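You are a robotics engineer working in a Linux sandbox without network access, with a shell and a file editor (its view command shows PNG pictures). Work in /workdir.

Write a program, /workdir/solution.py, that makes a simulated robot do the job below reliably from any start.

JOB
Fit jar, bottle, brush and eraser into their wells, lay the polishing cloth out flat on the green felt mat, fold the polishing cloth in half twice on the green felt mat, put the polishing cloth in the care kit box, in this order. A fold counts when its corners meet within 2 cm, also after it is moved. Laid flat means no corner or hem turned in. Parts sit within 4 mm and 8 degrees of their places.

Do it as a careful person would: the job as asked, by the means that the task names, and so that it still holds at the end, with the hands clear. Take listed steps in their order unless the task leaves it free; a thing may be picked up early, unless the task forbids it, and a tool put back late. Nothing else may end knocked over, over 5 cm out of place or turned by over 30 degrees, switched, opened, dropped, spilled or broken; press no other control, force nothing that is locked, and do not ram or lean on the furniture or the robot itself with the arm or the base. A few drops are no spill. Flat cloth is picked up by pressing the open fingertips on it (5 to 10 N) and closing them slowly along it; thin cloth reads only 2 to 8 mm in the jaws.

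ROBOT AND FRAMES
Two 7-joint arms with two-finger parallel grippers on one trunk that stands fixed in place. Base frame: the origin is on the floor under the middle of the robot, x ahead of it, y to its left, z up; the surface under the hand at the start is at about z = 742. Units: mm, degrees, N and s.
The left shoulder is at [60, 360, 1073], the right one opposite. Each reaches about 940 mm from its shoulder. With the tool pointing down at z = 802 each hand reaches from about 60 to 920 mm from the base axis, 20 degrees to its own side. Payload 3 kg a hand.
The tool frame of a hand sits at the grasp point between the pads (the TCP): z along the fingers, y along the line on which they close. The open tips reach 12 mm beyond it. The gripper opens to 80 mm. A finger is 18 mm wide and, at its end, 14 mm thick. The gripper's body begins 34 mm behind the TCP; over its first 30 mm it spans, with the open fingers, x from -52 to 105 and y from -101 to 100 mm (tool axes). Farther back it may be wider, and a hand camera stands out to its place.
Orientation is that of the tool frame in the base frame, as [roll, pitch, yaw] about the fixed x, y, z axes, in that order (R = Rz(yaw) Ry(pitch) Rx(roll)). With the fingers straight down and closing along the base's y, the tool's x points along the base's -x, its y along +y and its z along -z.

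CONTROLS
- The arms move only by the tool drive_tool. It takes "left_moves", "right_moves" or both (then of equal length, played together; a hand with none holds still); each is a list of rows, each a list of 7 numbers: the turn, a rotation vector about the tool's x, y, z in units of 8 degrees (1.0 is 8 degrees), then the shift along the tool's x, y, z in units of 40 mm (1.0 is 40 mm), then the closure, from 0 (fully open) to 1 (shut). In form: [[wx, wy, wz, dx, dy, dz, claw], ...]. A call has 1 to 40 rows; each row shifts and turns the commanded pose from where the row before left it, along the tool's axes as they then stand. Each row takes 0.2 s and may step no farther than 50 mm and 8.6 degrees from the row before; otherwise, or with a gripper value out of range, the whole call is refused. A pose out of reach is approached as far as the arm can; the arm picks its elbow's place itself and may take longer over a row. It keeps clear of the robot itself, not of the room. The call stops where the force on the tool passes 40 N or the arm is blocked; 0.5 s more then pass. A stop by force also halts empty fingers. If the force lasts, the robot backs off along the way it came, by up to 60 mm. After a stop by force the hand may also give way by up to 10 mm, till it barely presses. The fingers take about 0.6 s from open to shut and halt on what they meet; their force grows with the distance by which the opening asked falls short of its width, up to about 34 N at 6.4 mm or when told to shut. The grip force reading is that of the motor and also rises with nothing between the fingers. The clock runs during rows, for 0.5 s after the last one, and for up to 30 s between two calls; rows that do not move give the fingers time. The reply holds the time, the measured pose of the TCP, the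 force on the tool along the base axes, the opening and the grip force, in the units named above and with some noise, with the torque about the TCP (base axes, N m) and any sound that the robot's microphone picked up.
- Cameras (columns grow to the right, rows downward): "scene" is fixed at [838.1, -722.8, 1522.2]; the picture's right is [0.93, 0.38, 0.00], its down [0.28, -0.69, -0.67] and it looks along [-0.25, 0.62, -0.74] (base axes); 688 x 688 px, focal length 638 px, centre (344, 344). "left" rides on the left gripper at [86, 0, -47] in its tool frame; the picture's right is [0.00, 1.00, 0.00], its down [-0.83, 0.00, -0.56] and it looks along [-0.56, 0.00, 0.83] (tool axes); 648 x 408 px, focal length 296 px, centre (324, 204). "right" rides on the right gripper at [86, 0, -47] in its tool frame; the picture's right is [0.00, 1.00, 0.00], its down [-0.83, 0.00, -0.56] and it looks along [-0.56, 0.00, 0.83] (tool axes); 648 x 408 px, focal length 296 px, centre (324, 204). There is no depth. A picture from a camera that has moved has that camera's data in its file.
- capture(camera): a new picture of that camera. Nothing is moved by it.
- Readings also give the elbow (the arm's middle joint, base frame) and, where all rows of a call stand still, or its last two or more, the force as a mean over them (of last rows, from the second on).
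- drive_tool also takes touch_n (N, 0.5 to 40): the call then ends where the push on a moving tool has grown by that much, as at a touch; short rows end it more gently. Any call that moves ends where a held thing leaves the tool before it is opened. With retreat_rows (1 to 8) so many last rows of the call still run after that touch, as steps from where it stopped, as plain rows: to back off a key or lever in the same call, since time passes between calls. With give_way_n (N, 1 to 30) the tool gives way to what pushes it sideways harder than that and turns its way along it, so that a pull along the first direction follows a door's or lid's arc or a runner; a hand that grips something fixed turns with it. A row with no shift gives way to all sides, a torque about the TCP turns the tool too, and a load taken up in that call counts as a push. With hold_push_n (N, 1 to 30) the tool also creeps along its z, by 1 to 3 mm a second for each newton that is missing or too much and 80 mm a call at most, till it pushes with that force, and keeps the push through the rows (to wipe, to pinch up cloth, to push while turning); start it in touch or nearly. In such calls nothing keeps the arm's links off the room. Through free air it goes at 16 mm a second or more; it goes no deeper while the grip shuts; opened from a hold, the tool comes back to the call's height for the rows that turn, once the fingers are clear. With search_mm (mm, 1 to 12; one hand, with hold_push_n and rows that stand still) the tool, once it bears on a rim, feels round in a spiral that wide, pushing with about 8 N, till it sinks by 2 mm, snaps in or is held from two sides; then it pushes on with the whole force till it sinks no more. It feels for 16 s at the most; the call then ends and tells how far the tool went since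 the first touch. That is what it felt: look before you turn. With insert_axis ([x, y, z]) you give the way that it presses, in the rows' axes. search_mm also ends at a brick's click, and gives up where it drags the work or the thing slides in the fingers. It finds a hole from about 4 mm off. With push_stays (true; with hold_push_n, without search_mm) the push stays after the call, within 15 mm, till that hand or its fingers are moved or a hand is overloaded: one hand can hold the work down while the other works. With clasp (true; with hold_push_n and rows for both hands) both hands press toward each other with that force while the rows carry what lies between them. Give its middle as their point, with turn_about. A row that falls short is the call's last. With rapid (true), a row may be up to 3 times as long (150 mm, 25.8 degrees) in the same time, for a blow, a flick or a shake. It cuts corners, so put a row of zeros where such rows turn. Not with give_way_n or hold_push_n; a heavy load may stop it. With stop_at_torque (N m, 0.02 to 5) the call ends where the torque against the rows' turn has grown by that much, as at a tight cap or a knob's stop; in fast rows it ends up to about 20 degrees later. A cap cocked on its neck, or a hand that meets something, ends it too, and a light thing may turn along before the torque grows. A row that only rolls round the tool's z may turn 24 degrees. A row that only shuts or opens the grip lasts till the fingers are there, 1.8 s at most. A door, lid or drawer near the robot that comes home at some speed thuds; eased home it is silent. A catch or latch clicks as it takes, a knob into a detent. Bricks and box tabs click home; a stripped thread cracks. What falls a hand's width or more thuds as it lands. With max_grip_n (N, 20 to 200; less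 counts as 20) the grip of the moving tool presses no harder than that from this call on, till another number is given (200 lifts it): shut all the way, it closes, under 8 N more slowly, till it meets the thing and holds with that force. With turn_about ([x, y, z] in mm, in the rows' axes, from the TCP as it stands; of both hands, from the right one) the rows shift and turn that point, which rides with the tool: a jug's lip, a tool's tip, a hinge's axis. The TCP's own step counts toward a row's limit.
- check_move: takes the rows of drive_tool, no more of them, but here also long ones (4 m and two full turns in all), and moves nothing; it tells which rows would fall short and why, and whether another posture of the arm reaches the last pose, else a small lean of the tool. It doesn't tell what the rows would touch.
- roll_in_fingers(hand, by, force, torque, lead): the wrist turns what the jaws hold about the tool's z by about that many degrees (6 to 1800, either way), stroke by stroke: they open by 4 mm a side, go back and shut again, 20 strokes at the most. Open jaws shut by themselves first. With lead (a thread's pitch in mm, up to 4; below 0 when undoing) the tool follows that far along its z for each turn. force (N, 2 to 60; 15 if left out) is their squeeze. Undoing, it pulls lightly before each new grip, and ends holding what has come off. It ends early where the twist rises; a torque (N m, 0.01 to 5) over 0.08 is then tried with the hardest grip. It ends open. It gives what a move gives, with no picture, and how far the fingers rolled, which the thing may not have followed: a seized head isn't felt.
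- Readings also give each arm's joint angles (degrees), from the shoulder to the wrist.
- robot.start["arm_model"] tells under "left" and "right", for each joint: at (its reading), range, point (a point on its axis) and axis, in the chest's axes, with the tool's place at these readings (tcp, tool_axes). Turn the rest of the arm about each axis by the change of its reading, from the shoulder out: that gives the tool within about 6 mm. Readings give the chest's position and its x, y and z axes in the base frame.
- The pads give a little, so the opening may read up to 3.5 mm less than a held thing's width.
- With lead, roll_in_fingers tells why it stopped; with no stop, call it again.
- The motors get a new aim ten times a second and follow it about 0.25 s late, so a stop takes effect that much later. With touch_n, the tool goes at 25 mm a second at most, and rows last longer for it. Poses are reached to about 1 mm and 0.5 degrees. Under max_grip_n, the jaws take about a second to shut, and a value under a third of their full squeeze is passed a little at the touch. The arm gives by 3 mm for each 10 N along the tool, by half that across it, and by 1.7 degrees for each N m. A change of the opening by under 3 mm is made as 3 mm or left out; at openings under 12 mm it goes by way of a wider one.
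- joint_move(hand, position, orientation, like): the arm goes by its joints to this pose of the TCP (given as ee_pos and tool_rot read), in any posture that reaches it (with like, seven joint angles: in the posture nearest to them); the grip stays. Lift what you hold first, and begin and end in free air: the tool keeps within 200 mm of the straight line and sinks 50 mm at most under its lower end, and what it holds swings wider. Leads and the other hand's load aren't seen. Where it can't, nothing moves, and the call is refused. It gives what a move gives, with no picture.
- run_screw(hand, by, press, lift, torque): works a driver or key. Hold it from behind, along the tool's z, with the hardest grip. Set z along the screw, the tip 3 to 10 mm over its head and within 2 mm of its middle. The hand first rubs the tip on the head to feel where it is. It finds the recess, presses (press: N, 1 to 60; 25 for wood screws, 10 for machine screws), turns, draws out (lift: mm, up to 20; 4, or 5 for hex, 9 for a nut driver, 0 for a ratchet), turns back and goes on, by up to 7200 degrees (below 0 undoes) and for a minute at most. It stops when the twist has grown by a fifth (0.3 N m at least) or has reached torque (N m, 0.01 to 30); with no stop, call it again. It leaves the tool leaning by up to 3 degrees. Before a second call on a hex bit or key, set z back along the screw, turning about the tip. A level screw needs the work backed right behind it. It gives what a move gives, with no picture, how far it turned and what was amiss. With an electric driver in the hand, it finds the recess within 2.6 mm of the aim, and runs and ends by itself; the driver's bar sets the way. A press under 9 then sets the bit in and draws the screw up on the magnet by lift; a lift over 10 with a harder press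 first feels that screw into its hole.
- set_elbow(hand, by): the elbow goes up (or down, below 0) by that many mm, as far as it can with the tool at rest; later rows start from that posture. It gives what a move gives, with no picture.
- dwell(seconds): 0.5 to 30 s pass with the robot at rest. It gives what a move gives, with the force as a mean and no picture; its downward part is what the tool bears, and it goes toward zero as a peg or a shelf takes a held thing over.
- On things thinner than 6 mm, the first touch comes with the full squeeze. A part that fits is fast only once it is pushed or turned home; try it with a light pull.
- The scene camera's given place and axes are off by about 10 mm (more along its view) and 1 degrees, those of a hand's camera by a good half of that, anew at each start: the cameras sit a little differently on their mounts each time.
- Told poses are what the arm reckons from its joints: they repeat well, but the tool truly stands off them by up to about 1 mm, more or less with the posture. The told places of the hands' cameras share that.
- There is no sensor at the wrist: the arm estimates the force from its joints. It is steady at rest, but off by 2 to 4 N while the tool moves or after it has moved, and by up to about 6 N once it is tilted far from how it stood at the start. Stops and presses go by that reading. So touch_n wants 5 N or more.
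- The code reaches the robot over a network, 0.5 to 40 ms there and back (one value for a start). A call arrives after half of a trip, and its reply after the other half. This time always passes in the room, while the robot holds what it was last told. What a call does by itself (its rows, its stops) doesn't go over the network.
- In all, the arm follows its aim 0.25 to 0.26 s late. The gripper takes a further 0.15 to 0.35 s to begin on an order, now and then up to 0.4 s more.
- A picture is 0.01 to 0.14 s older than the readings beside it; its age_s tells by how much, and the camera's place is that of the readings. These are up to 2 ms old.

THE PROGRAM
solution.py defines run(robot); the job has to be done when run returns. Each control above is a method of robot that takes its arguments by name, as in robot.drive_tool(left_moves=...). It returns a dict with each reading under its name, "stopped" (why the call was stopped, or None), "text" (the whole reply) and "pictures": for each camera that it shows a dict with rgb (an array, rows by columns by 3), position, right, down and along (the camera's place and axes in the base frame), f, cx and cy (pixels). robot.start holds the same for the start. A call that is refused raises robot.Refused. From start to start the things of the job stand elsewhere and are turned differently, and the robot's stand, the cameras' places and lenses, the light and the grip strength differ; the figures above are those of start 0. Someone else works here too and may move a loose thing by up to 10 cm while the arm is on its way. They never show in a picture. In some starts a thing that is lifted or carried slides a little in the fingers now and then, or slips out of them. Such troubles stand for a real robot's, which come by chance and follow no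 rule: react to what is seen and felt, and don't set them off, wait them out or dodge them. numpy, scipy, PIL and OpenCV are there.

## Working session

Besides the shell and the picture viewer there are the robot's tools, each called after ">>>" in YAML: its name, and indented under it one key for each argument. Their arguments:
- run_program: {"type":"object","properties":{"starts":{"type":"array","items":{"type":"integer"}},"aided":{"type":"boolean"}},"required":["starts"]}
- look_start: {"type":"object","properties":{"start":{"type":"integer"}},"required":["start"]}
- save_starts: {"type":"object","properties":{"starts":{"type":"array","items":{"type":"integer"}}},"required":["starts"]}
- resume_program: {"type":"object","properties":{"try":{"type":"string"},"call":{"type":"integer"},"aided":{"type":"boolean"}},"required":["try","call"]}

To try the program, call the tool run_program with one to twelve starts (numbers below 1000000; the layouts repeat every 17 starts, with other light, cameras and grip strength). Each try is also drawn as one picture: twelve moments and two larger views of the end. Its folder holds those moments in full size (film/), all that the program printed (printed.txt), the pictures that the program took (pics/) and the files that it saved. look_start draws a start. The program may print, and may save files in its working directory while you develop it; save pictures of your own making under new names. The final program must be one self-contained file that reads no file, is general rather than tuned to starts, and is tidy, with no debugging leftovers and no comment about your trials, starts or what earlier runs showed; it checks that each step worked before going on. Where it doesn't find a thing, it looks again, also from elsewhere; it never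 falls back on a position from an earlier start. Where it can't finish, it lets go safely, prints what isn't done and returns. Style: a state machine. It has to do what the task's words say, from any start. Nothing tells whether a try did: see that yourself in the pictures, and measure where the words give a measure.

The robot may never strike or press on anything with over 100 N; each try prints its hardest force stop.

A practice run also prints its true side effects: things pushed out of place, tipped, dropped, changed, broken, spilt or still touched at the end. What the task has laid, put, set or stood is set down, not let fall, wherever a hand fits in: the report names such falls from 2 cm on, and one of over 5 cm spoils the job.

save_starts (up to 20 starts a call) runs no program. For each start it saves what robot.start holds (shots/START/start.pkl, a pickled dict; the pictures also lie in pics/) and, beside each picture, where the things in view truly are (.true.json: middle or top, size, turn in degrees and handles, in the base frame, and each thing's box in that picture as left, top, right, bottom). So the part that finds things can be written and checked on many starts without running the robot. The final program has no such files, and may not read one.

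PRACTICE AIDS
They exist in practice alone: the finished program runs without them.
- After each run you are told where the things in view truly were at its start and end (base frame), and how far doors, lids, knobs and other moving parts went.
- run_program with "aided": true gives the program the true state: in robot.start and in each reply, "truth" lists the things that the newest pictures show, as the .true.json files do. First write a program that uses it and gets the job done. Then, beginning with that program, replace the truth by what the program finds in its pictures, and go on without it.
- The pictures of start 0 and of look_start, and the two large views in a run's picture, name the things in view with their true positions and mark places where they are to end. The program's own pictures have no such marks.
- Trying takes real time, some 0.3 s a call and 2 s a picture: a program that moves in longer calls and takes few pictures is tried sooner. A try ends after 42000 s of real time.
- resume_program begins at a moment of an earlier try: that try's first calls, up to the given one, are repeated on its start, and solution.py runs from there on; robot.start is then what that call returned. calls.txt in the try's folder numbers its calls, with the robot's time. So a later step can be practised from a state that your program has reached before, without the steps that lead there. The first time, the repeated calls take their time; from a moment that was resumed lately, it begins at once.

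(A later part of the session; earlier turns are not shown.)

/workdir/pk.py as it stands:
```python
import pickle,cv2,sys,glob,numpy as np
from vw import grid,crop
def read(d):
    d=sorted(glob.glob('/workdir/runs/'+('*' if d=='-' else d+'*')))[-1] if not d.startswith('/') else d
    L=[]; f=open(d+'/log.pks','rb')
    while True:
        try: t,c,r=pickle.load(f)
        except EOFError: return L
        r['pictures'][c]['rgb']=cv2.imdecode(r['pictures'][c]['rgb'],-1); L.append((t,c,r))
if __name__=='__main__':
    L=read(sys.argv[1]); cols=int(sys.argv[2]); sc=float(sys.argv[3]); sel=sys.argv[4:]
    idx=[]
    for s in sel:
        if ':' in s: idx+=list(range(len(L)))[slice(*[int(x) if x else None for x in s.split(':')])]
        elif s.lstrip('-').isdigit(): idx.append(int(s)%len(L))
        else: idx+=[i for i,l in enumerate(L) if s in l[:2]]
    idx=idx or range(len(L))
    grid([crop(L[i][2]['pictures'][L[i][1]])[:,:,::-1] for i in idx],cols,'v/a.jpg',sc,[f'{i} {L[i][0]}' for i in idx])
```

```bash
cd /workdir && cat m_job.py
```

```text
# ---------------------------------------------------------------------------
# The job
# ---------------------------------------------------------------------------

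OTHER = {"left": "right", "right": "left"}
SURE = 0.55
PART_GRIP_N = 30


class GiveUp(Exception):
    """The job can't go on."""


@dataclass
class Hold:
    """A part in a hand: grip is the tool's frame in the part's, goal is where the part is going."""
    hand: str
    part: Part
    grip: Frame
    goal: Frame
    into_well: bool
    may_lean: bool = False
    release: np.ndarray = None
    first_look: Frame = None
    misses: int = 0


class Workplace:
    """The robot with what it knows about the table."""

    def __init__(self, robot):
        self.robot = robot
        self.arms = Arms(robot)
        self.cameras = {hand: Camera() for hand in HANDS}
        self.mat = self.box = None
        self.places = {}
        self.hints = {}
        self.seated = []

    def view(self, hand, picture):
        return View(self.cameras[hand], picture, Frame.of_tool(self.arms.pose(hand)), self.arms.opening(hand))

    def look(self, hand):
        return self.view(hand, self.robot.capture(camera=hand)["pictures"][hand])

    def bring(self, hand, pose, gap=FULL_OPENING, height=TRAVEL_Z):
        """Moves one empty hand to pose, with the other one out of its way."""
        other = OTHER[hand]
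        if np.linalg.norm(self.arms.aim[other][:3] - PARK[other][:3]) > 10:
            self.arms.travel({other: PARK[other]}, {other: FULL_OPENING})
        self.arms.travel({hand: pose}, {hand: gap}, height)

    def look_at(self, target, height=1000, turn=0, pitches=STEEP):
        """A picture of target by the hand nearer to it, turned so far from pointing straight at it."""
        hand = "right" if target[1] < 40 else "left"
        yaw = bearing(target[:2] - SHOULDERS[hand][:2]) / 2 + (turn if hand == "right" else -turn)
        self.bring(hand, look_pose(hand, target[:2], height, yaw, pitches))
        return self.look(hand)

    def obstacles(self, but=None):
        return box_obstacles(self.box) + [Obstacle.of_part(part, place) for part, place in self.places.items()
                                          if part != but]

    def floor(self, points):
        """The points moved down or up onto whatever level lies under them."""
        local = self.box.inverse()(points)
        inside = np.all(np.abs(local[:, :2]) < np.array(BOX_SIZE) / 2, axis=1)
        level = np.where(local[:, 0] > TRAY_CENTRE[0] + TRAY_SIZE[0] / 2, INSERT_TOP, TRAY_FLOOR)
        return np.c_[points[:, :2], np.where(inside, level, MAT_Z)]

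    def spots(self, part, points):
        """Those of the points, brought onto the floor, where no other part stands."""
        spots = self.floor(points)
        for other, place in self.places.items():
            if other != part:
                spots = spots[Obstacle.of_part(other, place).beside(spots) > 4]
        return spots

    def spot_part(self, part, views, points):
        """Looks for a part standing over one of the points and notes its place. Returns whether it was found."""
        score, place = find_part(part, views, self.spots(part, points))
        if score < 0.35:
            return False
        model = fit_part(part, views, place, (5, 5, 0), 8 * UP)
        if score > SURE or model.support > 0.7:
            self.places[part] = model.place
        return part in self.places

    def doubt(self, part):
        """Forgets a part's place, but for where to look first."""
        self.hints[part] = self.places.pop(part)(part.middle)

    def unscreened(self, view):
        return view.behind(*[place(corners(part)) for part, place in self.places.items()])

    def check_box(self, *views):
        """Fits the box anew, after a search if it is not where it was."""
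        views = [self.unscreened(view) for view in views]
        for start in (lambda: self.box, lambda: find_box(views, self.mat)[1]):
            model = Model(start() or self.box, box_outline(self.seated), (5, 5, 0, 0, 0, 1), darker_inside=True)
            fit([model], views, (5, 2, 1))
            if model.support > 0.8:
                self.box = model.place
                self.places.update({part: part.seat(self.box) for part in self.seated})
                return

    def sits_in_well(self, part, views):
        seat = part.seat(self.box)
        model = Model(seat, part_outline(part, INSERT_TOP - WELL_FLOOR), (1, 1, 6, 0, 0, 0))
        views = [view.behind(*[place(corners(other)) for other, place in self.places.items() if other != part])
                 for view in views]
        fit([model], views, (5, 2, 1))
        coloured = part_probes(part).agreement(views, seat.origin[None], seat.axes)[0] > 0.1
        miss = model.place.origin - seat.origin
        return coloured and model.support > 0.65 and np.abs(miss[:2]).max() < 4 and -8 < miss[2] < 3

    def check_seat(self, part, views):
        """Notes the part as seated if the pictures show it down in its well. Returns whether they do."""
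        if self.sits_in_well(part, views):
            self.hints.pop(part, None)
            self.places[part] = part.seat(self.box)
            self.seated.append(part)
        return part in self.seated


class PartStates(Workplace):
    """The states that bring the parts into their wells. Each returns the next state."""

    hold = None

    @property
    def part(self):
        return next((part for part in PARTS if part not in self.seated), None)

    def survey(self):
        """Finds mat, box and parts, and learns from them how the hand cameras sit."""
        views = {hand: [] for hand in HANDS}

        def look_from(**targets):
            self.arms.travel({hand: look_pose(hand, *target) for hand, target in targets.items()},
                             dict.fromkeys(HANDS, FULL_OPENING))
            for hand in HANDS:
                views[hand].append(self.look(hand))

        look_from(left=((590, 200), 1030, 0), right=((590, -220), 1030, 0))
        look_from(left=((760, 200), 1030, 0), right=((760, -220), 1030, 0))
        for hand in HANDS:
            self.cameras[hand].balance(views[hand])
        score, self.mat = find_mat(views["left"] + views["right"])
        if score < SURE:
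            return self.survey
        mat = Model(self.mat, mat_outline, (60, 60, 0, 0, 0, 5), darker_inside=True)
        fit([mat], views["left"] + views["right"], (30, 15, 8))
        score, self.box = find_box(views["right"], mat.place)
        if score < SURE:
            return self.survey
        wells, far_end = self.box((90, 0, 0))[:2], mat.place((-40, 290, 0))[:2]
        look_from(left=(far_end, 960, -90), right=(wells, 900, 0))
        look_from(left=(far_end, 930, -20), right=(wells, 890, 80))
        look_from(left=(far_end, 960, 50), right=(wells, 900, 155))
        everything = views["left"] + views["right"]
        fit([mat], everything, (30, 20, 12, 6), self.cameras.values())
        box = Model(find_box(views["right"], mat.place)[1], box_outline(()), (15, 15, 0, 0, 0, 5), darker_inside=True)
        fit([mat, box], everything, (6, 4, 2, 1, 1), self.cameras.values())
        if min(mat.support, box.support) < 0.75:
            return self.survey
        self.mat, self.box = mat.place, box.place
        for part in PARTS:
            self.spot_part(part, views["left"][:3] + views["right"][:2], self.mat(part_area()))
        return self.choose_part

    def choose_part(self):
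        if self.part is None:
            return self.study_cloth
        if self.hints:
            return self.inspect_part
        return self.take_part if len(self.places) == len(PARTS) else self.search_part

    def search_part(self):
        """Looks from one place after another for a part whose place is not known."""
        part = next(part for part in PARTS if part not in self.places)
        area, best = self.mat(part_area()), (0.4, None)
        for offset, turn in (((-60, -80), 0), ((-60, 160), 0), ((-40, -300), 0), ((80, -80), 70), ((80, 160), 70),
                             ((-200, 0), 0), ((40, -300), 90), ((-60, 330), 0)):
            view = self.look_at(self.mat((*offset, 0)), 1020, turn)
            if self.spot_part(part, [view], area):
                return self.choose_part
            best = max(best, find_any_way(part, [view], self.spots(part, area[::3])), key=lambda found: found[0])
            if best[0] > 0.8:
                break
        if best[1] is None:
            raise GiveUp(f"the {part.name} was not found")
        self.hints[part] = best[1](part.middle)
        return self.inspect_part

    def inspect_part(self):
        """Looks from three sides at the place where a part should be, and finds how it stands or lies."""
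        part, hint = self.hints.popitem()
        views = [self.look_at(hint, 910, turn, SLANTING) for turn in (-50, 20, 100)]
        if np.linalg.norm(hint - self.box.origin) < 220:
            self.check_box(*[view.behind(hint + lattice(*[(-30, 30)] * 3)) for view in views])
        if part is not self.part or not self.check_seat(part, views):
            merit, place = find_any_way(part, [self.unscreened(view) for view in views], self.spots(part, around(hint, 130, 6)))
            if merit > SURE:
                self.places[part] = place
        return self.choose_part

    def free_places(self, part, near):
        """Places on the mat or in the tray where a part can be stood, the roomiest and nearest first."""
        spots = self.mat(lattice(np.arange(-130, 0, 25), np.arange(-130, 150, 25), (0,)))
        spots = spots[spots[:, 1] < 40]
        room = np.min([obstacle.beside(spots) for obstacle in self.obstacles(but=part)], axis=0)
        spots = np.vstack([spots, self.box((*TRAY_CENTRE, TRAY_FLOOR - MAT_Z))])
        order = np.argsort(-np.minimum([*room, 95], 110) + np.linalg.norm(spots - near, axis=1) / 20)
        return [Frame.upright(*spots[k], self.mat.yaw + yaw) for k in order[:3] for yaw in (90 * (part is ERASER), 45, 135)]

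    def plan_transfer(self, part):
        """The hold and grasp that take a part to its well, else to a free place to stand or lie on, or None."""
        place, obstacles, seat = self.places[part], self.obstacles(but=part), part.seat(self.box)
        fallen, free = place.tilt > UPRIGHT, self.free_places(part, place.origin)
        options = [("right", seat)] * (not fallen) + list(product(HANDS[::-1], free))
        if fallen:
            as_it_lies = [Frame(spot.origin - place.axes @ part.middle * (1, 1, 0), place.axes) for spot in free[::3]]
            options += product(HANDS[::-1], [laid_down(part, spot) for spot in free] + as_it_lies)
        for hand, goal in options:
            transfer = best_transfer(hand, part, place, goal, obstacles)
            if transfer:
                grasp, side, grip = transfer
                return Hold(hand, part, grip, goal, goal is seat, fallen), grasp, side
        return None

    def free_part(self):
        """Draws a part that is hemmed in toward more room, under the shut fingertips."""
        part, arms = self.part, self.arms
        place, obstacles = self.places[part], self.obstacles(but=part)
        middle, points = place(part.middle), place(corners(part))
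        taller = [obstacle for obstacle in obstacles if obstacle.top > middle[2]] or obstacles
        way = max((vec(*40 * heading(self.box.yaw + turn), 0, 0, 0, 0) for turn in range(0, 360, 45)),
                  key=lambda way: min(obstacle.beside(middle + way[:3]) for obstacle in taller))
        top = points[points[:, 2] > points[:, 2].max() - 3].mean(axis=0) + TIP_LENGTH * UP - 0.3 * way[:3]

        def comfort(hand, pose):
            return min(ease(hand, step, 0, obstacles, 2.0) for step in (pose, pose + way)) - abs(pose[4]) / 100

        hand, pose = max(((hand, vec(*top, yaw, pitch, 0)) for hand, yaw, pitch in product(HANDS, range(-180, 181, 30), (0, 25))),
                         key=lambda choice: comfort(*choice))
        if comfort(hand, pose) < -0.3:
            raise GiveUp(f"no hand can get at the {part.name}")
        self.bring(hand, at_height(pose, TRAVEL_Z), 1)
        self.doubt(part)
        arms.go(hand, raised(pose, 12), step=25)
        arms.go(hand, raised(pose, -10), step=3, rest=0, touch_n=6)
        arms.go(hand, raised(arms.aim[hand], -2), raised(arms.aim[hand], -2) + way, step=5)
        return self.choose_part

    def take_part(self):
        part, arms = self.part, self.arms
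        plan = self.plan_transfer(part)
        if plan is None:
            return self.free_part
        hold, grasp, side = plan
        hand = hold.hand
        self.bring(hand, at_height(grasp, TRAVEL_Z), open_gap(part, hold.grip))
        views = [self.look(hand)]
        if not self.still_there(part, views[0]):
            return self.choose_part
        arms.go(hand, at_height(grasp, max(grasp[2] + 35, Obstacle.of_part(part, side).top + 20)), step=30)
        views.append(self.look(hand))
        model = fit_part(part, views, side, *((vec(2, 2, 2), 1) if hold.may_lean else ((5, 5, 0), 5 * UP)))
        self.doubt(part)
        if model.support < 0.55:
            return self.choose_part
        grasp = (model.place @ hold.grip).as_pose(grasp[3])
        arms.go(hand, raised(grasp, 25), step=25, rest=0)
        if arms.go(hand, grasp, step=5, touch_n=10):
            return self.choose_part
        arms.home_in(hand, grasp, tolerance=0.8, tries=3)
        arms.set_gap({hand: 0}, max_grip_n=PART_GRIP_N)
        miss = model.place.inverse()(arms.pose(hand)[:3]) - hold.grip.origin
        closing = hold.grip.axes[:, 1]
        hold.grip = Frame(hold.grip.origin + miss - closing * (miss @ closing), hold.grip.axes)
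        self.hold = hold
        if not self.holding():
            return self.let_go
        if part.round:
            hold.first_look = self.in_hand(self.look(hand), hold.grip.inverse(), [(0, 0)], 2)
        return self.carry_part

    def still_there(self, part, view):
        """Checks the loose parts in a close picture; False if the part to take or a neighbour has been moved."""
        for other, place in list(self.places.items()):
            if other in self.seated or (other != part and not view.lookup(view.clear, view.project(place(corners(other)))).all()):
                continue
            model = Model(place, part_outline(other), (3, 3, 0, 0, 0, 0))
            fit([model], [view], (4, 2))
            if model.support < 0.6 and part_probes(other).agreement([view], place.origin[None], place.axes)[0] < 0.3:
                self.doubt(other)
        return not self.hints

    def holding(self):
        return -6 < self.arms.opening(self.hold.hand) - self.hold.part.span(self.hold.grip) < 4

    def in_hand(self, view, start, slides, slack):
        """The held part's frame in the tool's: the best fit from start on, with each of some slides (ahead, up)."""
        closing = self.hold.grip.axes[:, 1]
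        freedom = (*(0.4 + slack * (1 - np.abs(closing))), *(slack * np.abs(closing)))
        models = [Model(view.tool @ start.nudged(vec(*(ahead * np.cross(closing, UP) + up * UP), 0, 0, 0)),
                        part_outline(self.hold.part), freedom) for ahead, up in slides]
        for model in models:
            fit([model], [view], (4, 2, 1))
        best = max(enumerate(models), key=lambda pair: pair[1].support - 0.01 * pair[0])[1]
        return view.tool.inverse() @ best.place

    def slid_grip(self, view):
        """The grip as it is now, judged by how the part has shifted in the picture since it was taken."""
        hold = self.hold
        now = self.in_hand(view, hold.first_look, [(0, 0), (0, -6), (7, -4), (-7, -4), (0, -12)], 5)
        return hold.grip @ hold.first_look @ now.inverse()

    def carry_part(self):
        hold, arms = self.hold, self.arms
        start, obstacles = arms.aim[hold.hand], self.obstacles()
        _, hold.release = best_release(hold.hand, hold.part, hold.grip, hold.goal, obstacles, start[3], hold.may_lean)
        hover = raised(hold.release, 15 + (INSERT_TOP - WELL_FLOOR) * hold.into_well)
        cargo = hold.grip.inverse()(np.vstack([band.vertices[::5] for band in LOOKS[hold.part]]))
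        arms.go(hold.hand, *low_route(hold.hand, start, hover, cargo, obstacles), hover, step=35)
        if not self.holding():
            return self.let_go
        return self.insert_part if hold.into_well else self.stand_part

    def insert_part(self):
        """Lowers the part into its well; where it meets the rim, it comes again a little to one side."""
        hold, arms = self.hold, self.arms
        hand, view = hold.hand, self.look(hold.hand)
        self.check_box(view.behind((view.tool @ hold.grip.inverse())(corners(hold.part))))
        seat = hold.part.seat(self.box)
        if np.linalg.norm(seat.origin - hold.goal.origin) > 5:
            hold.goal = seat
            return self.carry_part
        seat = seat @ hold.goal.inverse() @ Frame.of_tool(hold.release) @ hold.grip.inverse()
        grip = self.slid_grip(view) if hold.part.round else hold.grip
        slide = (hold.grip @ grip.inverse())(hold.part.middle) - hold.part.middle
        sunk_grip = Frame(hold.grip.origin - slide[2] * UP, hold.grip.axes)
        if hold.misses >= 6 or np.linalg.norm(slide) > 11:
            hold.grip, hold.goal, hold.into_well = sunk_grip, self.free_places(hold.part, seat.origin)[0], False
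            return self.carry_part
        if (np.linalg.norm(slide[:2]) < 2) != (hold.misses == 1):
            grip = sunk_grip
        offset = heading(135 * hold.misses) * min(0.4 * hold.misses + 0.5, 2.2) * (hold.misses > hold.part.round)
        release = (seat @ grip).as_pose(hold.release[3]) + vec(*offset, 0, 0, 0, 0)
        depth = INSERT_TOP - WELL_FLOOR
        arms.go(hand, raised(release, depth + 5), step=8)
        arms.home_in(hand, raised(release, depth + 5), grip.inverse().origin)
        entry = arms.aim[hand]
        if not arms.go(hand, raised(entry, -10), step=2.5, rest=0, touch_n=6):
            arms.go(hand, raised(entry, -depth - 9), step=3, rest=0, touch_n=7)
        if not self.holding() or arms.pose(hand)[2] < release[2] + depth / 2:
            return self.let_go
        hold.misses += 1
        arms.go(hand, raised(release, depth + 8), step=8)
        return self.insert_part if self.holding() else self.let_go

    def stand_part(self):
        hold = self.hold
        self.arms.go(hold.hand, raised(hold.release, -6), step=3, rest=0, touch_n=6)
        return self.let_go

    def let_go(self):
        """Opens the fingers, lifts them clear, and sees whether the part sits in its well."""
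        hold, arms, self.hold = self.hold, self.arms, None
        hand, part = hold.hand, hold.part
        pose = arms.aim[hand]
        self.hints[part] = (Frame.of_tool(pose) @ hold.grip.inverse())(part.middle)
        if arms.opening(hand) > 15:
            arms.set_gap({hand: min(FULL_OPENING, arms.opening(hand) + (8 if hold.into_well else 20))})
        arms.go(hand, at_height(pose, max(pose[2], TRAVEL_Z)), step=25)
        if hold.into_well:
            view = self.look(hand)
            self.check_box(view.behind(part.seat(self.box)(corners(part))))
            self.check_seat(part, [view])
        return self.choose_part


def part_area():
    return lattice(np.arange(-300, 240, 5), np.arange(-450, 450, 5), (0,))
```

```bash
cd /workdir && cat build.py x4.py x13.py xlib.py rep.py pt.py cz.py ed.py; ls runs | tail -15; ls runs/122_start330 runs/122_start330/pics | head -120
```

```text
"""python3 build.py [dev [resume_run_dir [state]]]"""
import sys,os
names=[n for n in('head','motion','things','plan','vision','fabric','job','cloth','main') if os.path.exists(f'/workdir/m_{n}.py')]
parts=[open(f'/workdir/m_{n}.py').read().strip('\n') for n in names]
src='\n\n\n'.join(parts)+'\n'
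if len(sys.argv)>1:
    src+='\n\nRESUME=%r\nSTOP=%r\n'%(sys.argv[2:],os.environ.get('STOP',''))+open('/workdir/devjob.py').read()+''.join(open(f).read() for f in os.environ.get('EXTRA','').split())
open('/workdir/solution.py','w').write(src)
compile(src,'solution.py','exec'); print(len(src.split('\n')),'lines')

def show(self,tag,*hands):
    old=SPY.tag; SPY.tag=tag; SPY.known.pop('polishing cloth',None)
    for h in hands: self.look(h) if h in HANDS else self.robot.capture(camera=h)
    t=SPY.known.get('polishing cloth'); SPY.tag=old; hs=[h for h in hands if h in HANDS] or ['right']
    SPY.say('   @',tag,t and t[0],t and t[-1],'o',[self.arms.opening(h) for h in hs],self.arms.pose(hs[0])[:3].round().astype(int).tolist())
Job.show=show

_carry=ClothWork.carry_cloth
def carry_cloth(self,poses,way,rows,**k):
    if rows is FIRST_LIFT: self.show('pinched','left','right')
    if rows is SECOND_LAY: self.show('Dlift','right')
    _carry(self,poses,way,rows,**k)
    if rows is SECOND_LAY: self.show('over','right')
ClothWork.carry_cloth=carry_cloth
_spread=ClothWork.spread_out
def spread_out(self,*a):
    if SPY.tag=='fold_twice': self.show('risen','right')
    _spread(self,*a)
    if SPY.tag=='fold_twice': self.show('after','right')
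ClothWork.spread_out=spread_out

START=int(os.getcwd().split('start')[-1].split('/')[0])
def next_variant():
    import fcntl
    with open('/workdir/counts/%d'%START,'a+') as f:
        fcntl.flock(f,fcntl.LOCK_EX); f.seek(0); n=len(f.read()); f.write('x')
    return n
def restore(robot,state,src='109',n=-1):
    global SPY
    SPY=spy=Spy(robot); job=Job(spy)
    f=sorted(glob.glob('/workdir/runs/%s_start%d/snap_*_%s.pkl'%(src,START,state)),key=lambda f:float(f.split('snap_')[1].split('_')[0]))[n]
    job.__dict__.update(unpick(open(f,'rb'),spy)[1]); return job
# python3 rep.py RUN...: one line a try: states, fold-1 pair gaps, scoop openings, spreads on the mat and in the box, force stops
import sys,glob,re,numpy as np
from itertools import groupby
AB={'smooth_cloth':'sm','centre_cloth':'ce','fold_once':'F1','fold_twice':'F2','free_corner':'CORNER','place_strip':'ps','place_packet':'pp','take_packet':'tp','stow_packet':'st','check_packet':'ck','check_parts':'cp','inspect_part':'insp','search_part':'SEARCH','stand_part':'stand','take_part':'t','insert_part':'i','square_packet':'sq','jog_packet':'jog','free_part':'FREE'}
for r in sys.argv[1:]:
  for d in sorted(glob.glob('/workdir/runs/'+r+'*'),key=lambda d:int(d.split('start')[-1])):
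    st='';S=[];Ms=[];f1=[];F=[];sc=[];shut=0;t=0
    for l in open(d+'/trace.txt'):
        if l.startswith('=='):
            st=l.split()[1]; S.append(st); shut=0
            if st=='fold_twice': Ms=[]
        m=re.match(r'\s+truth polishing cloth (\[\[.*\]\])(.*)',l)
        if m:
            C=np.array(eval(m[1])); D=np.linalg.norm(C[:,None]-C[None],axis=2)
            if st=='place_strip': f1.append('%d/%d'%(D[0,3],D[1,2]))
            elif 'fold_twice' in S and st not in('fold_twice',): Ms.append(AB.get(st,st)+'%d'%D.max())
        if l.startswith('#') and 't=' in l:
            t=float(re.search(r't=([\d.]+)',l)[1])
            if re.search('passed its|blocked',l.split('|')[0]) and 'touch_n' not in l: F.append(AB.get(st,st)+l.split()[0])
            if st=='fold_twice':
                if "max_grip_n': 20}" in l: shut=1
                elif shut==1: sc.append('/'.join(re.findall(r' o([\d.]+) g',l))); shut=2
    S=[AB.get(s,s) for s in S if s not in('choose_part','let_go','carry_part','study_cloth','survey')]
    P=open(d+'/printed.txt').read(); m=re.search(r'Stopped: (.*)',P); n=re.search(r'Not done: (.*)',P)
    k=next((i for i,s in enumerate(S) if s in('sm','ce','F1')),len(S))
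    odd=[s for s in S[:k] if s not in('t','i')]
    seq=' '.join(s+(str(c) if c>1 else '') for s,c in((s,len(list(g))) for s,g in groupby(x for x in S[k:] if x not in('ps','pp','ck','cp','st','sq'))))
    print(d.split('start')[-1],'%ds'%t,'t%d i%d'%(S[:k].count('t'),S[:k].count('i')),*odd,'|',seq,'| f1',*dict.fromkeys(f1[:1]+f1[-1:]),'|',*sc,'|',*Ms,'|',*F,m[1][:60] if m else '', n[1][:40] if n and not m else '')
# python3 pt.py COLS SCALE state tag:cam,tag:cam run run ...
import sys
from pk import read
from vw import grid
ims=[];lab=[]
for r in sys.argv[4:]:
    L=read(r)
    for w in sys.argv[3].split(','):
        t,c,*n=w.split(':'); m=[i for i,x in enumerate(L) if x[0]==t and x[1][0]==c]
        if not m: continue
        i=m[int(n[0]) if n else -1]; im=L[i][2]['pictures'][L[i][1]]['rgb'][:,:,::-1]
        if c=='s':
            import cv2; im=cv2.resize(im[180:490,60:552],(648,408))
        ims.append(im); lab.append(f'{r} {i} {t}')
grid(ims,int(sys.argv[1]),'v/a.jpg',float(sys.argv[2]),lab)
# python3 cz.py COLS SCALE tag:cam:n,... runs : crops round the orange cloth
import sys,cv2,numpy as np
from pk import read
from vw import grid
ims=[];lab=[]
for r in sys.argv[4:]:
    L=read(r)
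    for w in sys.argv[3].split(','):
        t,c,*n=w.split(':'); m=[i for i,x in enumerate(L) if x[0]==t and (c=='*' or x[1][0]==c)]
        if not m or (n and int(n[0])>=len(m)): ims.append(np.zeros((300,300,3),np.uint8)); lab.append(r[4:]+' none'); continue
        i=m[int(n[0]) if n else -1]; im=L[i][2]['pictures'][L[i][1]]['rgb'][:,:,::-1].copy()
        b,g,rr=cv2.split(im.astype(float)); k=((rr-g)/(rr+g+10)>0.17)&((g-b)/(rr+g+10)>0.08)
        n_,lb,stt,ce=cv2.connectedComponentsWithStats(k.astype(np.uint8)); j=1+np.argmax(stt[1:,4]); x,y,w_,h,_=stt[j]
        s=max(w_,h)*0.62; cx,cy=x+w_/2,y+h/2; M=np.array([[150/s,0,150-cx*150/s],[0,150/s,150-cy*150/s]])
        ims.append(cv2.warpAffine(im,M,(300,300),flags=cv2.INTER_CUBIC)); lab.append(f'{r.split("start")[-1]} {i} {t[:8]}')
grid(ims,int(sys.argv[1]),'v/a.jpg',float(sys.argv[2]),lab)
def sub(f,a,b,cnt=1):
    s=open(f).read(); assert a in s,(f,a); open(f,'w').write(s.replace(a,b,cnt))
def between(f,a,b,new):
    s=open(f).read(); i=s.index(a); j=s.index(b,i) if b else len(s); open(f,'w').write(s[:i]+new+s[j:])
119_start320
120_start320
121_start320
122_start315
122_start316
122_start318
122_start320
122_start324
122_start325
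122_start326
122_start327
122_start328
122_start329
122_start330
122_start331
runs/122_start330:
calls.txt
film
film.png
log.pks
pics
printed.txt
snap_0.0_001_survey.pkl
snap_104.0_016_insert_part.pkl
snap_112.8_017_let_go.pkl
snap_115.6_018_choose_part.pkl
snap_115.6_019_take_part.pkl
snap_125.6_020_carry_part.pkl
snap_131.9_021_insert_part.pkl
snap_135.4_022_insert_part.pkl
snap_140.6_023_insert_part.pkl
snap_145.9_024_insert_part.pkl
snap_151.0_025_let_go.pkl
snap_153.8_026_choose_part.pkl
snap_153.8_027_study_cloth.pkl
snap_160.4_028_smooth_cloth.pkl
snap_17.4_002_choose_part.pkl
snap_17.4_003_take_part.pkl
snap_172.3_029_study_cloth.pkl
snap_183.6_030_smooth_cloth.pkl
snap_198.4_031_study_cloth.pkl
snap_205.1_032_centre_cloth.pkl
snap_217.7_033_study_cloth.pkl
snap_225.6_034_fold_once.pkl
snap_251.6_035_place_strip.pkl
snap_259.0_036_fold_twice.pkl
snap_293.0_037_place_packet.pkl
snap_312.5_038_place_packet.pkl
snap_320.9_039_square_packet.pkl
snap_346.2_040_take_packet.pkl
snap_380.3_041_stow_packet.pkl
snap_391.4_042_check_packet.pkl
snap_396.2_043_jog_packet.pkl
snap_408.4_044_check_packet.pkl
snap_41.0_004_carry_part.pkl
snap_411.6_045_jog_packet.pkl
snap_421.8_046_check_packet.pkl
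snap_46.9_005_insert_part.pkl
snap_55.2_006_insert_part.pkl
snap_63.1_007_let_go.pkl
snap_66.0_008_choose_part.pkl
snap_66.0_009_take_part.pkl
snap_75.8_010_carry_part.pkl
snap_79.5_011_insert_part.pkl
snap_87.2_012_let_go.pkl
snap_90.3_013_choose_part.pkl
snap_90.3_014_take_part.pkl
snap_99.4_015_carry_part.pkl
solution.py
trace.txt

runs/122_start330/pics:
000_left.json
000_left.png
000_right.json
000_right.png
000_scene.json
000_scene.png
003_left.json
003_left.png
004_right.json
004_right.png
007_left.json
007_left.png
008_right.json
008_right.png
012_left.json
012_left.png
013_right.json
013_right.png
017_left.json
017_left.png
018_right.json
018_right.png
021_left.json
021_left.png
022_right.json
022_right.png
029_right.json
029_right.png
031_right.json
031_right.png
037_right.json
037_right.png
040_right.json
040_right.png
050_right.json
050_right.png
062_right.json
062_right.png
066_right.json
066_right.png
068_right.json
068_right.png
074_right.json
074_right.png
076_right.json
076_right.png
088_right.json
088_right.png
092_right.json
092_right.png
094_right.json
094_right.png
100_right.json
100_right.png
113_right.json
113_right.png
117_right.json
117_right.png
119_right.json
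119_right.png
126_right.json
126_right.png
131_right.json
```

```bash
cd /workdir && awk '/== .*take_packet/{p=1} p' runs/122_start330/trace.txt | cut -c1-260 | head -120; cat devjob.py
```

```text
== take_packet  (after call 264)
#265 t=347.5 real 1 n=4   | l [679.8, 18.8, 889.2] [180.0, 0.0, -134.9] F[-0.5, -1.4, 1.0] o61.9 g0
#266 t=350.4 real 2 n=12   | l [429.3, 418.4, 1001.1] [-179.9, -0.1, -179.8] F[1.2, -1.7, 0.8] o79.9 g0
#267 t=351.1 real 1 n=1   | r [430.7, -439.8, 998.7] [179.7, 0.1, 180.0] F[-2.6, -1.5, -0.5] o79.7 g0
#268 t=353.8 real 1 n=11   | r [595.2, -41.6, 1027.9] [-179.9, -20.1, -164.4] F[-3.5, -1.6, -1.1] o79.7 g0
#269 pic 57 right take_packet
     truth polishing cloth [[681, 18, 743], [681, 16, 755], [682, 22, 755], [685, 22, 745]] 0.27 771.0
     truth care kit box [615, -370, 746]
     truth care kit box [654, -370, 755]
   > cloth share 0.263 yaw 0.0 [610. -49.] [[532, 29], [533, -111], [688, -127], [685, 25]] [140, 156, 152, 153, 221, 204] TRUE ([12, 6, 10, 6, 13, 12], (0.27, 771.0))
#270 t=354.6 real 0 n=1   | r [595.0, -41.8, 1028.1] [-179.9, -20.1, -164.4] F[-3.6, -1.4, -1.2] o79.7 g0
#271 t=356.3 real 1 n=6   | r [546.5, -99.3, 890.8] [-180.0, 0.0, -138.0] F[-3.7, 0.6, -2.0] o79.7 g0
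#272 pic 58 right take_packet
     truth care kit box [615, -370, 746]
     truth care kit box [654, -370, 755]
#273 t=357.5 real 1 n=3   | r [547.1, -99.4, 792.1] [-180.0, 0.0, -138.0] F[-3.8, -0.4, 0.2] o79.7 g0
#274 t=358.6 real 2 n=3   | r [546.7, -99.6, 759.8] [179.9, 0.0, -138.0] F[-4.1, -0.3, -0.9] o79.7 g0
#275 t=359.9 real 3 n=4   | r [547.1, -99.3, 754.4] [180.0, 0.0, -138.1] F[-2.8, -1.8, -0.4] o79.7 g0
#276 t=378.3 real 52 n=12 {'max_grip_n': 200}  | r [547.1, -99.2, 754.3] [180.0, 0.1, -138.1] F[-2.9, -1.5, 0.9] o21.8 g0
#277 t=379.2 real 3 n=2   | r [547.2, -99.3, 756.5] [180.0, 0.1, -138.1] F[-4.5, -1.9, -2.4] o21.8 g0
#278 t=380.3 real 3 n=1 {'max_grip_n': 200}  | r [547.3, -99.2, 756.6] [180.0, 0.1, -138.1] F[-4.6, -1.9, -2.2] o5.3 g32
   cpu 0.2
== stow_packet  (after call 278)
#279 t=388.2 real 34 n=37   | r [673.1, -423.2, 820.6] [179.9, -15.1, -50.2] F[-4.1, -0.2, -2.5] o4.8 g32
#280 t=389.5 real 4 n=1   | r [673.1, -423.2, 820.6] [179.9, -15.1, -50.2] F[-4.0, 0.0, -2.4] o24.0 g0
#281 t=391.4 real 7 n=7   | r [690.0, -442.7, 896.2] [179.9, -15.1, -50.3] F[-2.4, -0.3, -1.8] o24.0 g0
   cpu 0.1
== check_packet  (after call 281)
#282 t=392.1 real 2 n=1   | r [690.1, -442.6, 896.1] [179.9, -15.1, -50.3] F[-2.3, 0.0, -1.7] o24.0 g0
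#283 t=396.2 real 2 n=18   | r [623.3, -368.7, 999.4] [179.9, -19.8, 179.7] F[-2.7, -0.9, -2.2] o79.7 g0
#284 pic 59 right check_packet
     truth polishing cloth [[596, -348, 747], [612, -339, 752], [595, -362, 752], [599, -355, 749]] 0.18 871.0
     truth care kit box [615, -370, 746]
     truth care kit box [654, -370, 755]
   cpu 0.1
== jog_packet  (after call 284)
#285 t=397.1 real 0 n=1   | r [623.4, -368.7, 999.3] [179.9, -19.8, 179.8] F[-2.4, -0.9, -2.1] o79.7 g0
#286 t=398.8 real 1 n=6   | r [690.1, -429.9, 890.3] [-179.9, -0.4, 148.1] F[-3.1, -1.4, -1.2] o59.5 g0
#287 pic 60 right jog_packet
     truth care kit box [615, -370, 746]
     truth care kit box [654, -370, 755]
#288 t=400.5 real 5 n=5  stopped in row 5 (right hand): the force on the tool passed its limit at 61 N (the readings are from after the stop); the commanded pose is now the measured one | r [698.2, -428.6, 800.4] [174.9, 2.3, 149.0] F[-2.3, 0.0, 1.9] o59.5 g0 
#289 t=402.6 real 9 n=11  stopped in row 8 (right hand): the force on the tool passed its limit at 45 N (the readings are from after the stop); the commanded pose is now the measured one | r [700.6, -428.5, 798.5] [173.4, 3.0, 148.9] F[-3.4, 1.5, 2.2] o59.5 g0
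#290 t=406.9 real 19 n=19   | r [599.9, -357.6, 763.0] [-179.2, 0.2, 134.8] F[-1.2, -2.8, 2.8] o59.5 g0 stops so far: 2, the hardest at 61 N
#291 t=408.4 real 4 n=4   | r [599.7, -356.6, 821.1] [-178.9, 0.0, 134.9] F[-3.5, 1.0, -1.3] o59.5 g0 stops so far: 2, the hardest at 61 N
   cpu 0.1
== check_packet  (after call 291)
#292 t=409.5 real 1 n=3   | r [601.1, -355.0, 889.8] [-178.9, 0.1, 134.9] F[-2.9, 0.5, -0.4] o59.5 g0 stops so far: 2, the hardest at 61 N
#293 t=411.6 real 1 n=8   | r [624.4, -370.6, 1000.0] [-180.0, -20.1, 179.4] F[-4.2, -1.3, -1.4] o79.7 g0 stops so far: 2, the hardest at 61 N
#294 pic 61 right check_packet
     truth shoe cream jar [758, -305, 771]
     truth sole wash bottle [733, -339, 781]
     truth polish brush [772, -429, 768]
     truth suede eraser [736, -428, 766]
     truth polishing cloth [[588, -345, 747], [591, -325, 752], [581, -358, 754], [591, -353, 749]] 0.18 811.0
     truth care kit box [617, -371, 746]
     truth care kit box [656, -371, 755]
   cpu 0.1
== jog_packet  (after call 294)
#295 t=412.4 real 0 n=1   | r [624.3, -370.6, 999.8] [-180.0, -20.1, 179.3] F[-4.3, -1.2, -1.3] o79.7 g0 stops so far: 2, the hardest at 61 N
#296 t=414.7 real 1 n=9   | r [660.1, -402.3, 890.3] [179.9, -0.1, 118.9] F[-1.9, 0.4, -1.1] o59.5 g0 stops so far: 2, the hardest at 61 N
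#297 pic 62 right jog_packet
     truth care kit box [617, -371, 746]
     truth care kit box [656, -371, 755]
#298 t=416.2 real 3 n=5   | r [661.1, -401.4, 774.0] [179.9, -0.1, 119.0] F[-4.4, 0.1, 1.8] o59.5 g0 stops so far: 2, the hardest at 61 N
#299 t=417.6 real 7 n=4   | r [661.4, -402.2, 766.2] [-179.7, 0.0, 119.0] F[-3.7, -2.6, 10.5] o59.5 g1 stops so far: 2, the hardest at 61 N
#300 t=420.5 real 16 n=12   | r [606.0, -354.9, 766.1] [-179.9, 0.1, 134.6] F[0.1, -2.7, 10.0] o59.5 g0 stops so far: 2, the hardest at 61 N
#301 t=421.8 real 6 n=4   | r [602.9, -353.8, 820.8] [179.8, -0.1, 134.8] F[-3.4, -0.4, -2.1] o59.5 g0 stops so far: 2, the hardest at 61 N
   cpu 0.1
== check_packet  (after call 301)
#302 t=422.9 real 2 n=3   | r [602.8, -353.6, 890.5] [179.9, -0.1, 134.8] F[-1.6, -0.2, -1.7] o59.5 g0 stops so far: 2, the hardest at 61 N
#303 t=425.0 real 1 n=8   | r [628.6, -370.7, 999.9] [-179.8, -20.0, 179.4] F[-3.4, 0.0, -3.6] o79.7 g0 stops so far: 2, the hardest at 61 N
#304 pic 63 right check_packet
     truth polishing cloth [[522, -319, 747], [519, -299, 750], [518, -333, 754], [526, -325, 749]] 0.18 809.0
     truth care kit box [617, -371, 746]
     truth care kit box [656, -371, 755]
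#305 t=425.8 real 0 n=1   | l [429.4, 418.6, 1001.2] [180.0, -0.2, -179.8] F[0.9, 0.0, 0.6] o79.9 g0 | r [628.4, -370.9, 1000.0] [-179.8, -19.9, 179.3] F[-3.7, 0.0, -3.9] o79.7 g0 stops so far: 2, the hardest at 61 N
#306 t=427.5 real 1 n=6   | l [429.4, 420.2, 1000.2] [180.0, -0.2, -179.8] F[0.8, -0.3, 0.9] o79.9 g0 | r [429.6, -439.9, 999.6] [179.7, 0.2, 179.9] F[-1.8, 0.1, -1.3] o79.7 g0 stops so far: 2, the hardest at 61 N
import pickle,time,glob,os,traceback,io
np.set_printoptions(precision=1,suppress=True,linewidth=200)
class Spy:
    def __init__(s,robot):
        s.r=robot; s.start=robot.start; s.Refused=robot.Refused; s.log=[]; s.n=0; s.truth=robot.start.get('truth'); s.last=robot.start; s.tag=''
        s.f=open('trace.txt','w'); s.pic=open('log.pks','wb'); s.k=0; s.known={}
    def say(s,*a): print(*a,file=s.f,flush=True)
    def __getattr__(s,name):
        def f(**k):
            t=time.time(); r=getattr(s.r,name)(**k); s.n+=1
            if 'clock' in r:
                s.last=r
                hs=[h for h in HANDS if h+'_moves' in k or k.get('hand')==h]
                line='#%d t=%.1f real %.0f n=%d %s %s'%(s.n,r['clock'],time.time()-t,len(k.get('left_moves') or k.get('right_moves') or []),{a:b for a,b in k.items() if 'moves' not in a} or '',r['stopped'] or '')
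                for h in hs: line+=' | %s %s %s F%s o%.1f g%.0f'%(h[0],r[h+'_ee_pos'],r[h+'_tool_rot'],r[h+'_force'],r[h+'_opening'],r[h+'_grip_force'])
                extra=[l for l in r['text'].split('\n') if not l.startswith(('left','right','clock','chest','stopped')) or ' hand' in l[:12]]
                s.say(line,*extra)
            if name=='capture':
                d={**s.last,**r}; c=k['camera']; p=dict(d['pictures'][c]); p['rgb']=cv2.imencode('.png',p['rgb'],[cv2.IMWRITE_PNG_COMPRESSION,1])[1]; d['pictures']={c:p}
                pickle.dump((s.tag,c,d),s.pic); s.pic.flush(); s.say('#%d pic %d %s %s'%(s.n,s.k,c,s.tag)); s.k+=1
                for t in r.get('truth',[]):
                    n=t['name']; v=np.array(t.get('own_corners') or t.get('centre') or t.get('top')).round().astype(int).tolist()
                    v=(v,t.get('turn'),t.get('lies_open'),t.get('top_z'))
                    if s.known.get(n)!=v:
                        s.known[n]=v; s.say('     truth',n,*[x for x in v if x is not None])
            return r
        return f
class Pick(pickle.Pickler):
    def persistent_id(s,o):
        if isinstance(o,Spy): return 'spy'
        if isinstance(o,Part): return 'part:'+o.name
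        if isinstance(o,type) and o.__name__ in globals() and globals()[o.__name__] is o: return 'class:'+o.__name__
def unpick(f,spy):
    u=pickle.Unpickler(f)
    u.persistent_load=lambda i: spy if i=='spy' else next(p for p in PARTS if p.name==i[5:]) if i[:5]=='part:' else globals()[i[6:]]
    return u.load()
QUIET=('choose_part','let_go','carry_part','study_cloth','take_part','survey','insert_part','place_strip','place_packet')
def note(*a): SPY.say('   >',*a)
def spread(C): return [round(float(np.linalg.norm(np.subtract(C[i],C[j])))) for i,j in((0,1),(1,2),(2,3),(3,0),(0,2),(1,3))]
_see=ClothStates.see_cloth
def see_noted(self,*a,**k):
    c=_see(self,*a,**k); K=c.corners(c.yaw); t=SPY.known.get('polishing cloth')
    note('cloth share %.3f yaw %.1f'%(c.share,c.yaw),c.centre.round(),K.astype(int).tolist(),spread(K),'TRUE',t and (spread(t[0]),t[2:]))
    return c
ClothStates.see_cloth=see_noted
def run(robot):
    global SPY
    SPY=spy=Spy(robot); job=Job(spy); name='survey'
    if RESUME:
        best=None
        for f in glob.glob('/workdir/runs/%s*/snap_*.pkl'%RESUME[0]):
            if abs(float(f.split('snap_')[1].split('_')[0])-robot.start['clock'])<0.6 and (best is None or f>best): 
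                d=unpick(open(f,'rb'),spy)
                if np.allclose(d[1]['arms'].reading['right_ee_pos']+d[1]['arms'].reading['left_ee_pos'],robot.start['right_ee_pos']+robot.start['left_ee_pos'],atol=1): best=f; name,state=d
        job.__dict__.update(state); name=RESUME[1] if len(RESUME)>1 else name
    k=[0]
    def wrapped(n,fn):
        def w():
            spy.tag=n; k[0]+=1
            with open('snap_%.1f_%03d_%s.pkl'%(job.arms.reading['clock'],k[0],n),'wb') as f: Pick(f).dump((n,{a:b for a,b in job.__dict__.items() if type(b).__name__!="function"}))
            spy.say('== %s %s (after call %d)'%(n,job.part.name if job.part else '',spy.n)); n in QUIET or print(n,end=' ')
            if n in STOP.split(','): return None
            t=time.process_time(); nxt=fn(); spy.say('   cpu %.1f'%(time.process_time()-t)); return nxt
        w.__name__=n; return w
    import inspect,re
    src=open('/workdir/solution.py').read()
    for n in set(re.findall(r'self\.(\w+)(?= if | else |$|,|\))',src,re.M))|{name}:
        fn=getattr(type(job),n,None)
        if inspect.isfunction(fn) and len(inspect.signature(fn).parameters)==1 and 'def %s(self)'%n in src: setattr(job,n,wrapped(n,getattr(job,n)))
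    job.survey_=getattr(job,name)
    try: job.run(job.survey_)
    except Exception: traceback.print_exc(); spy.say(traceback.format_exc())
```

```bash
cd /workdir && python3 pt.py 3 0.8 take_packet:r,check_packet:r:0,jog_packet:r:0,check_packet:r:1,jog_packet:r:1,check_packet:r:2 122_start330
```

```text
(no output)
```

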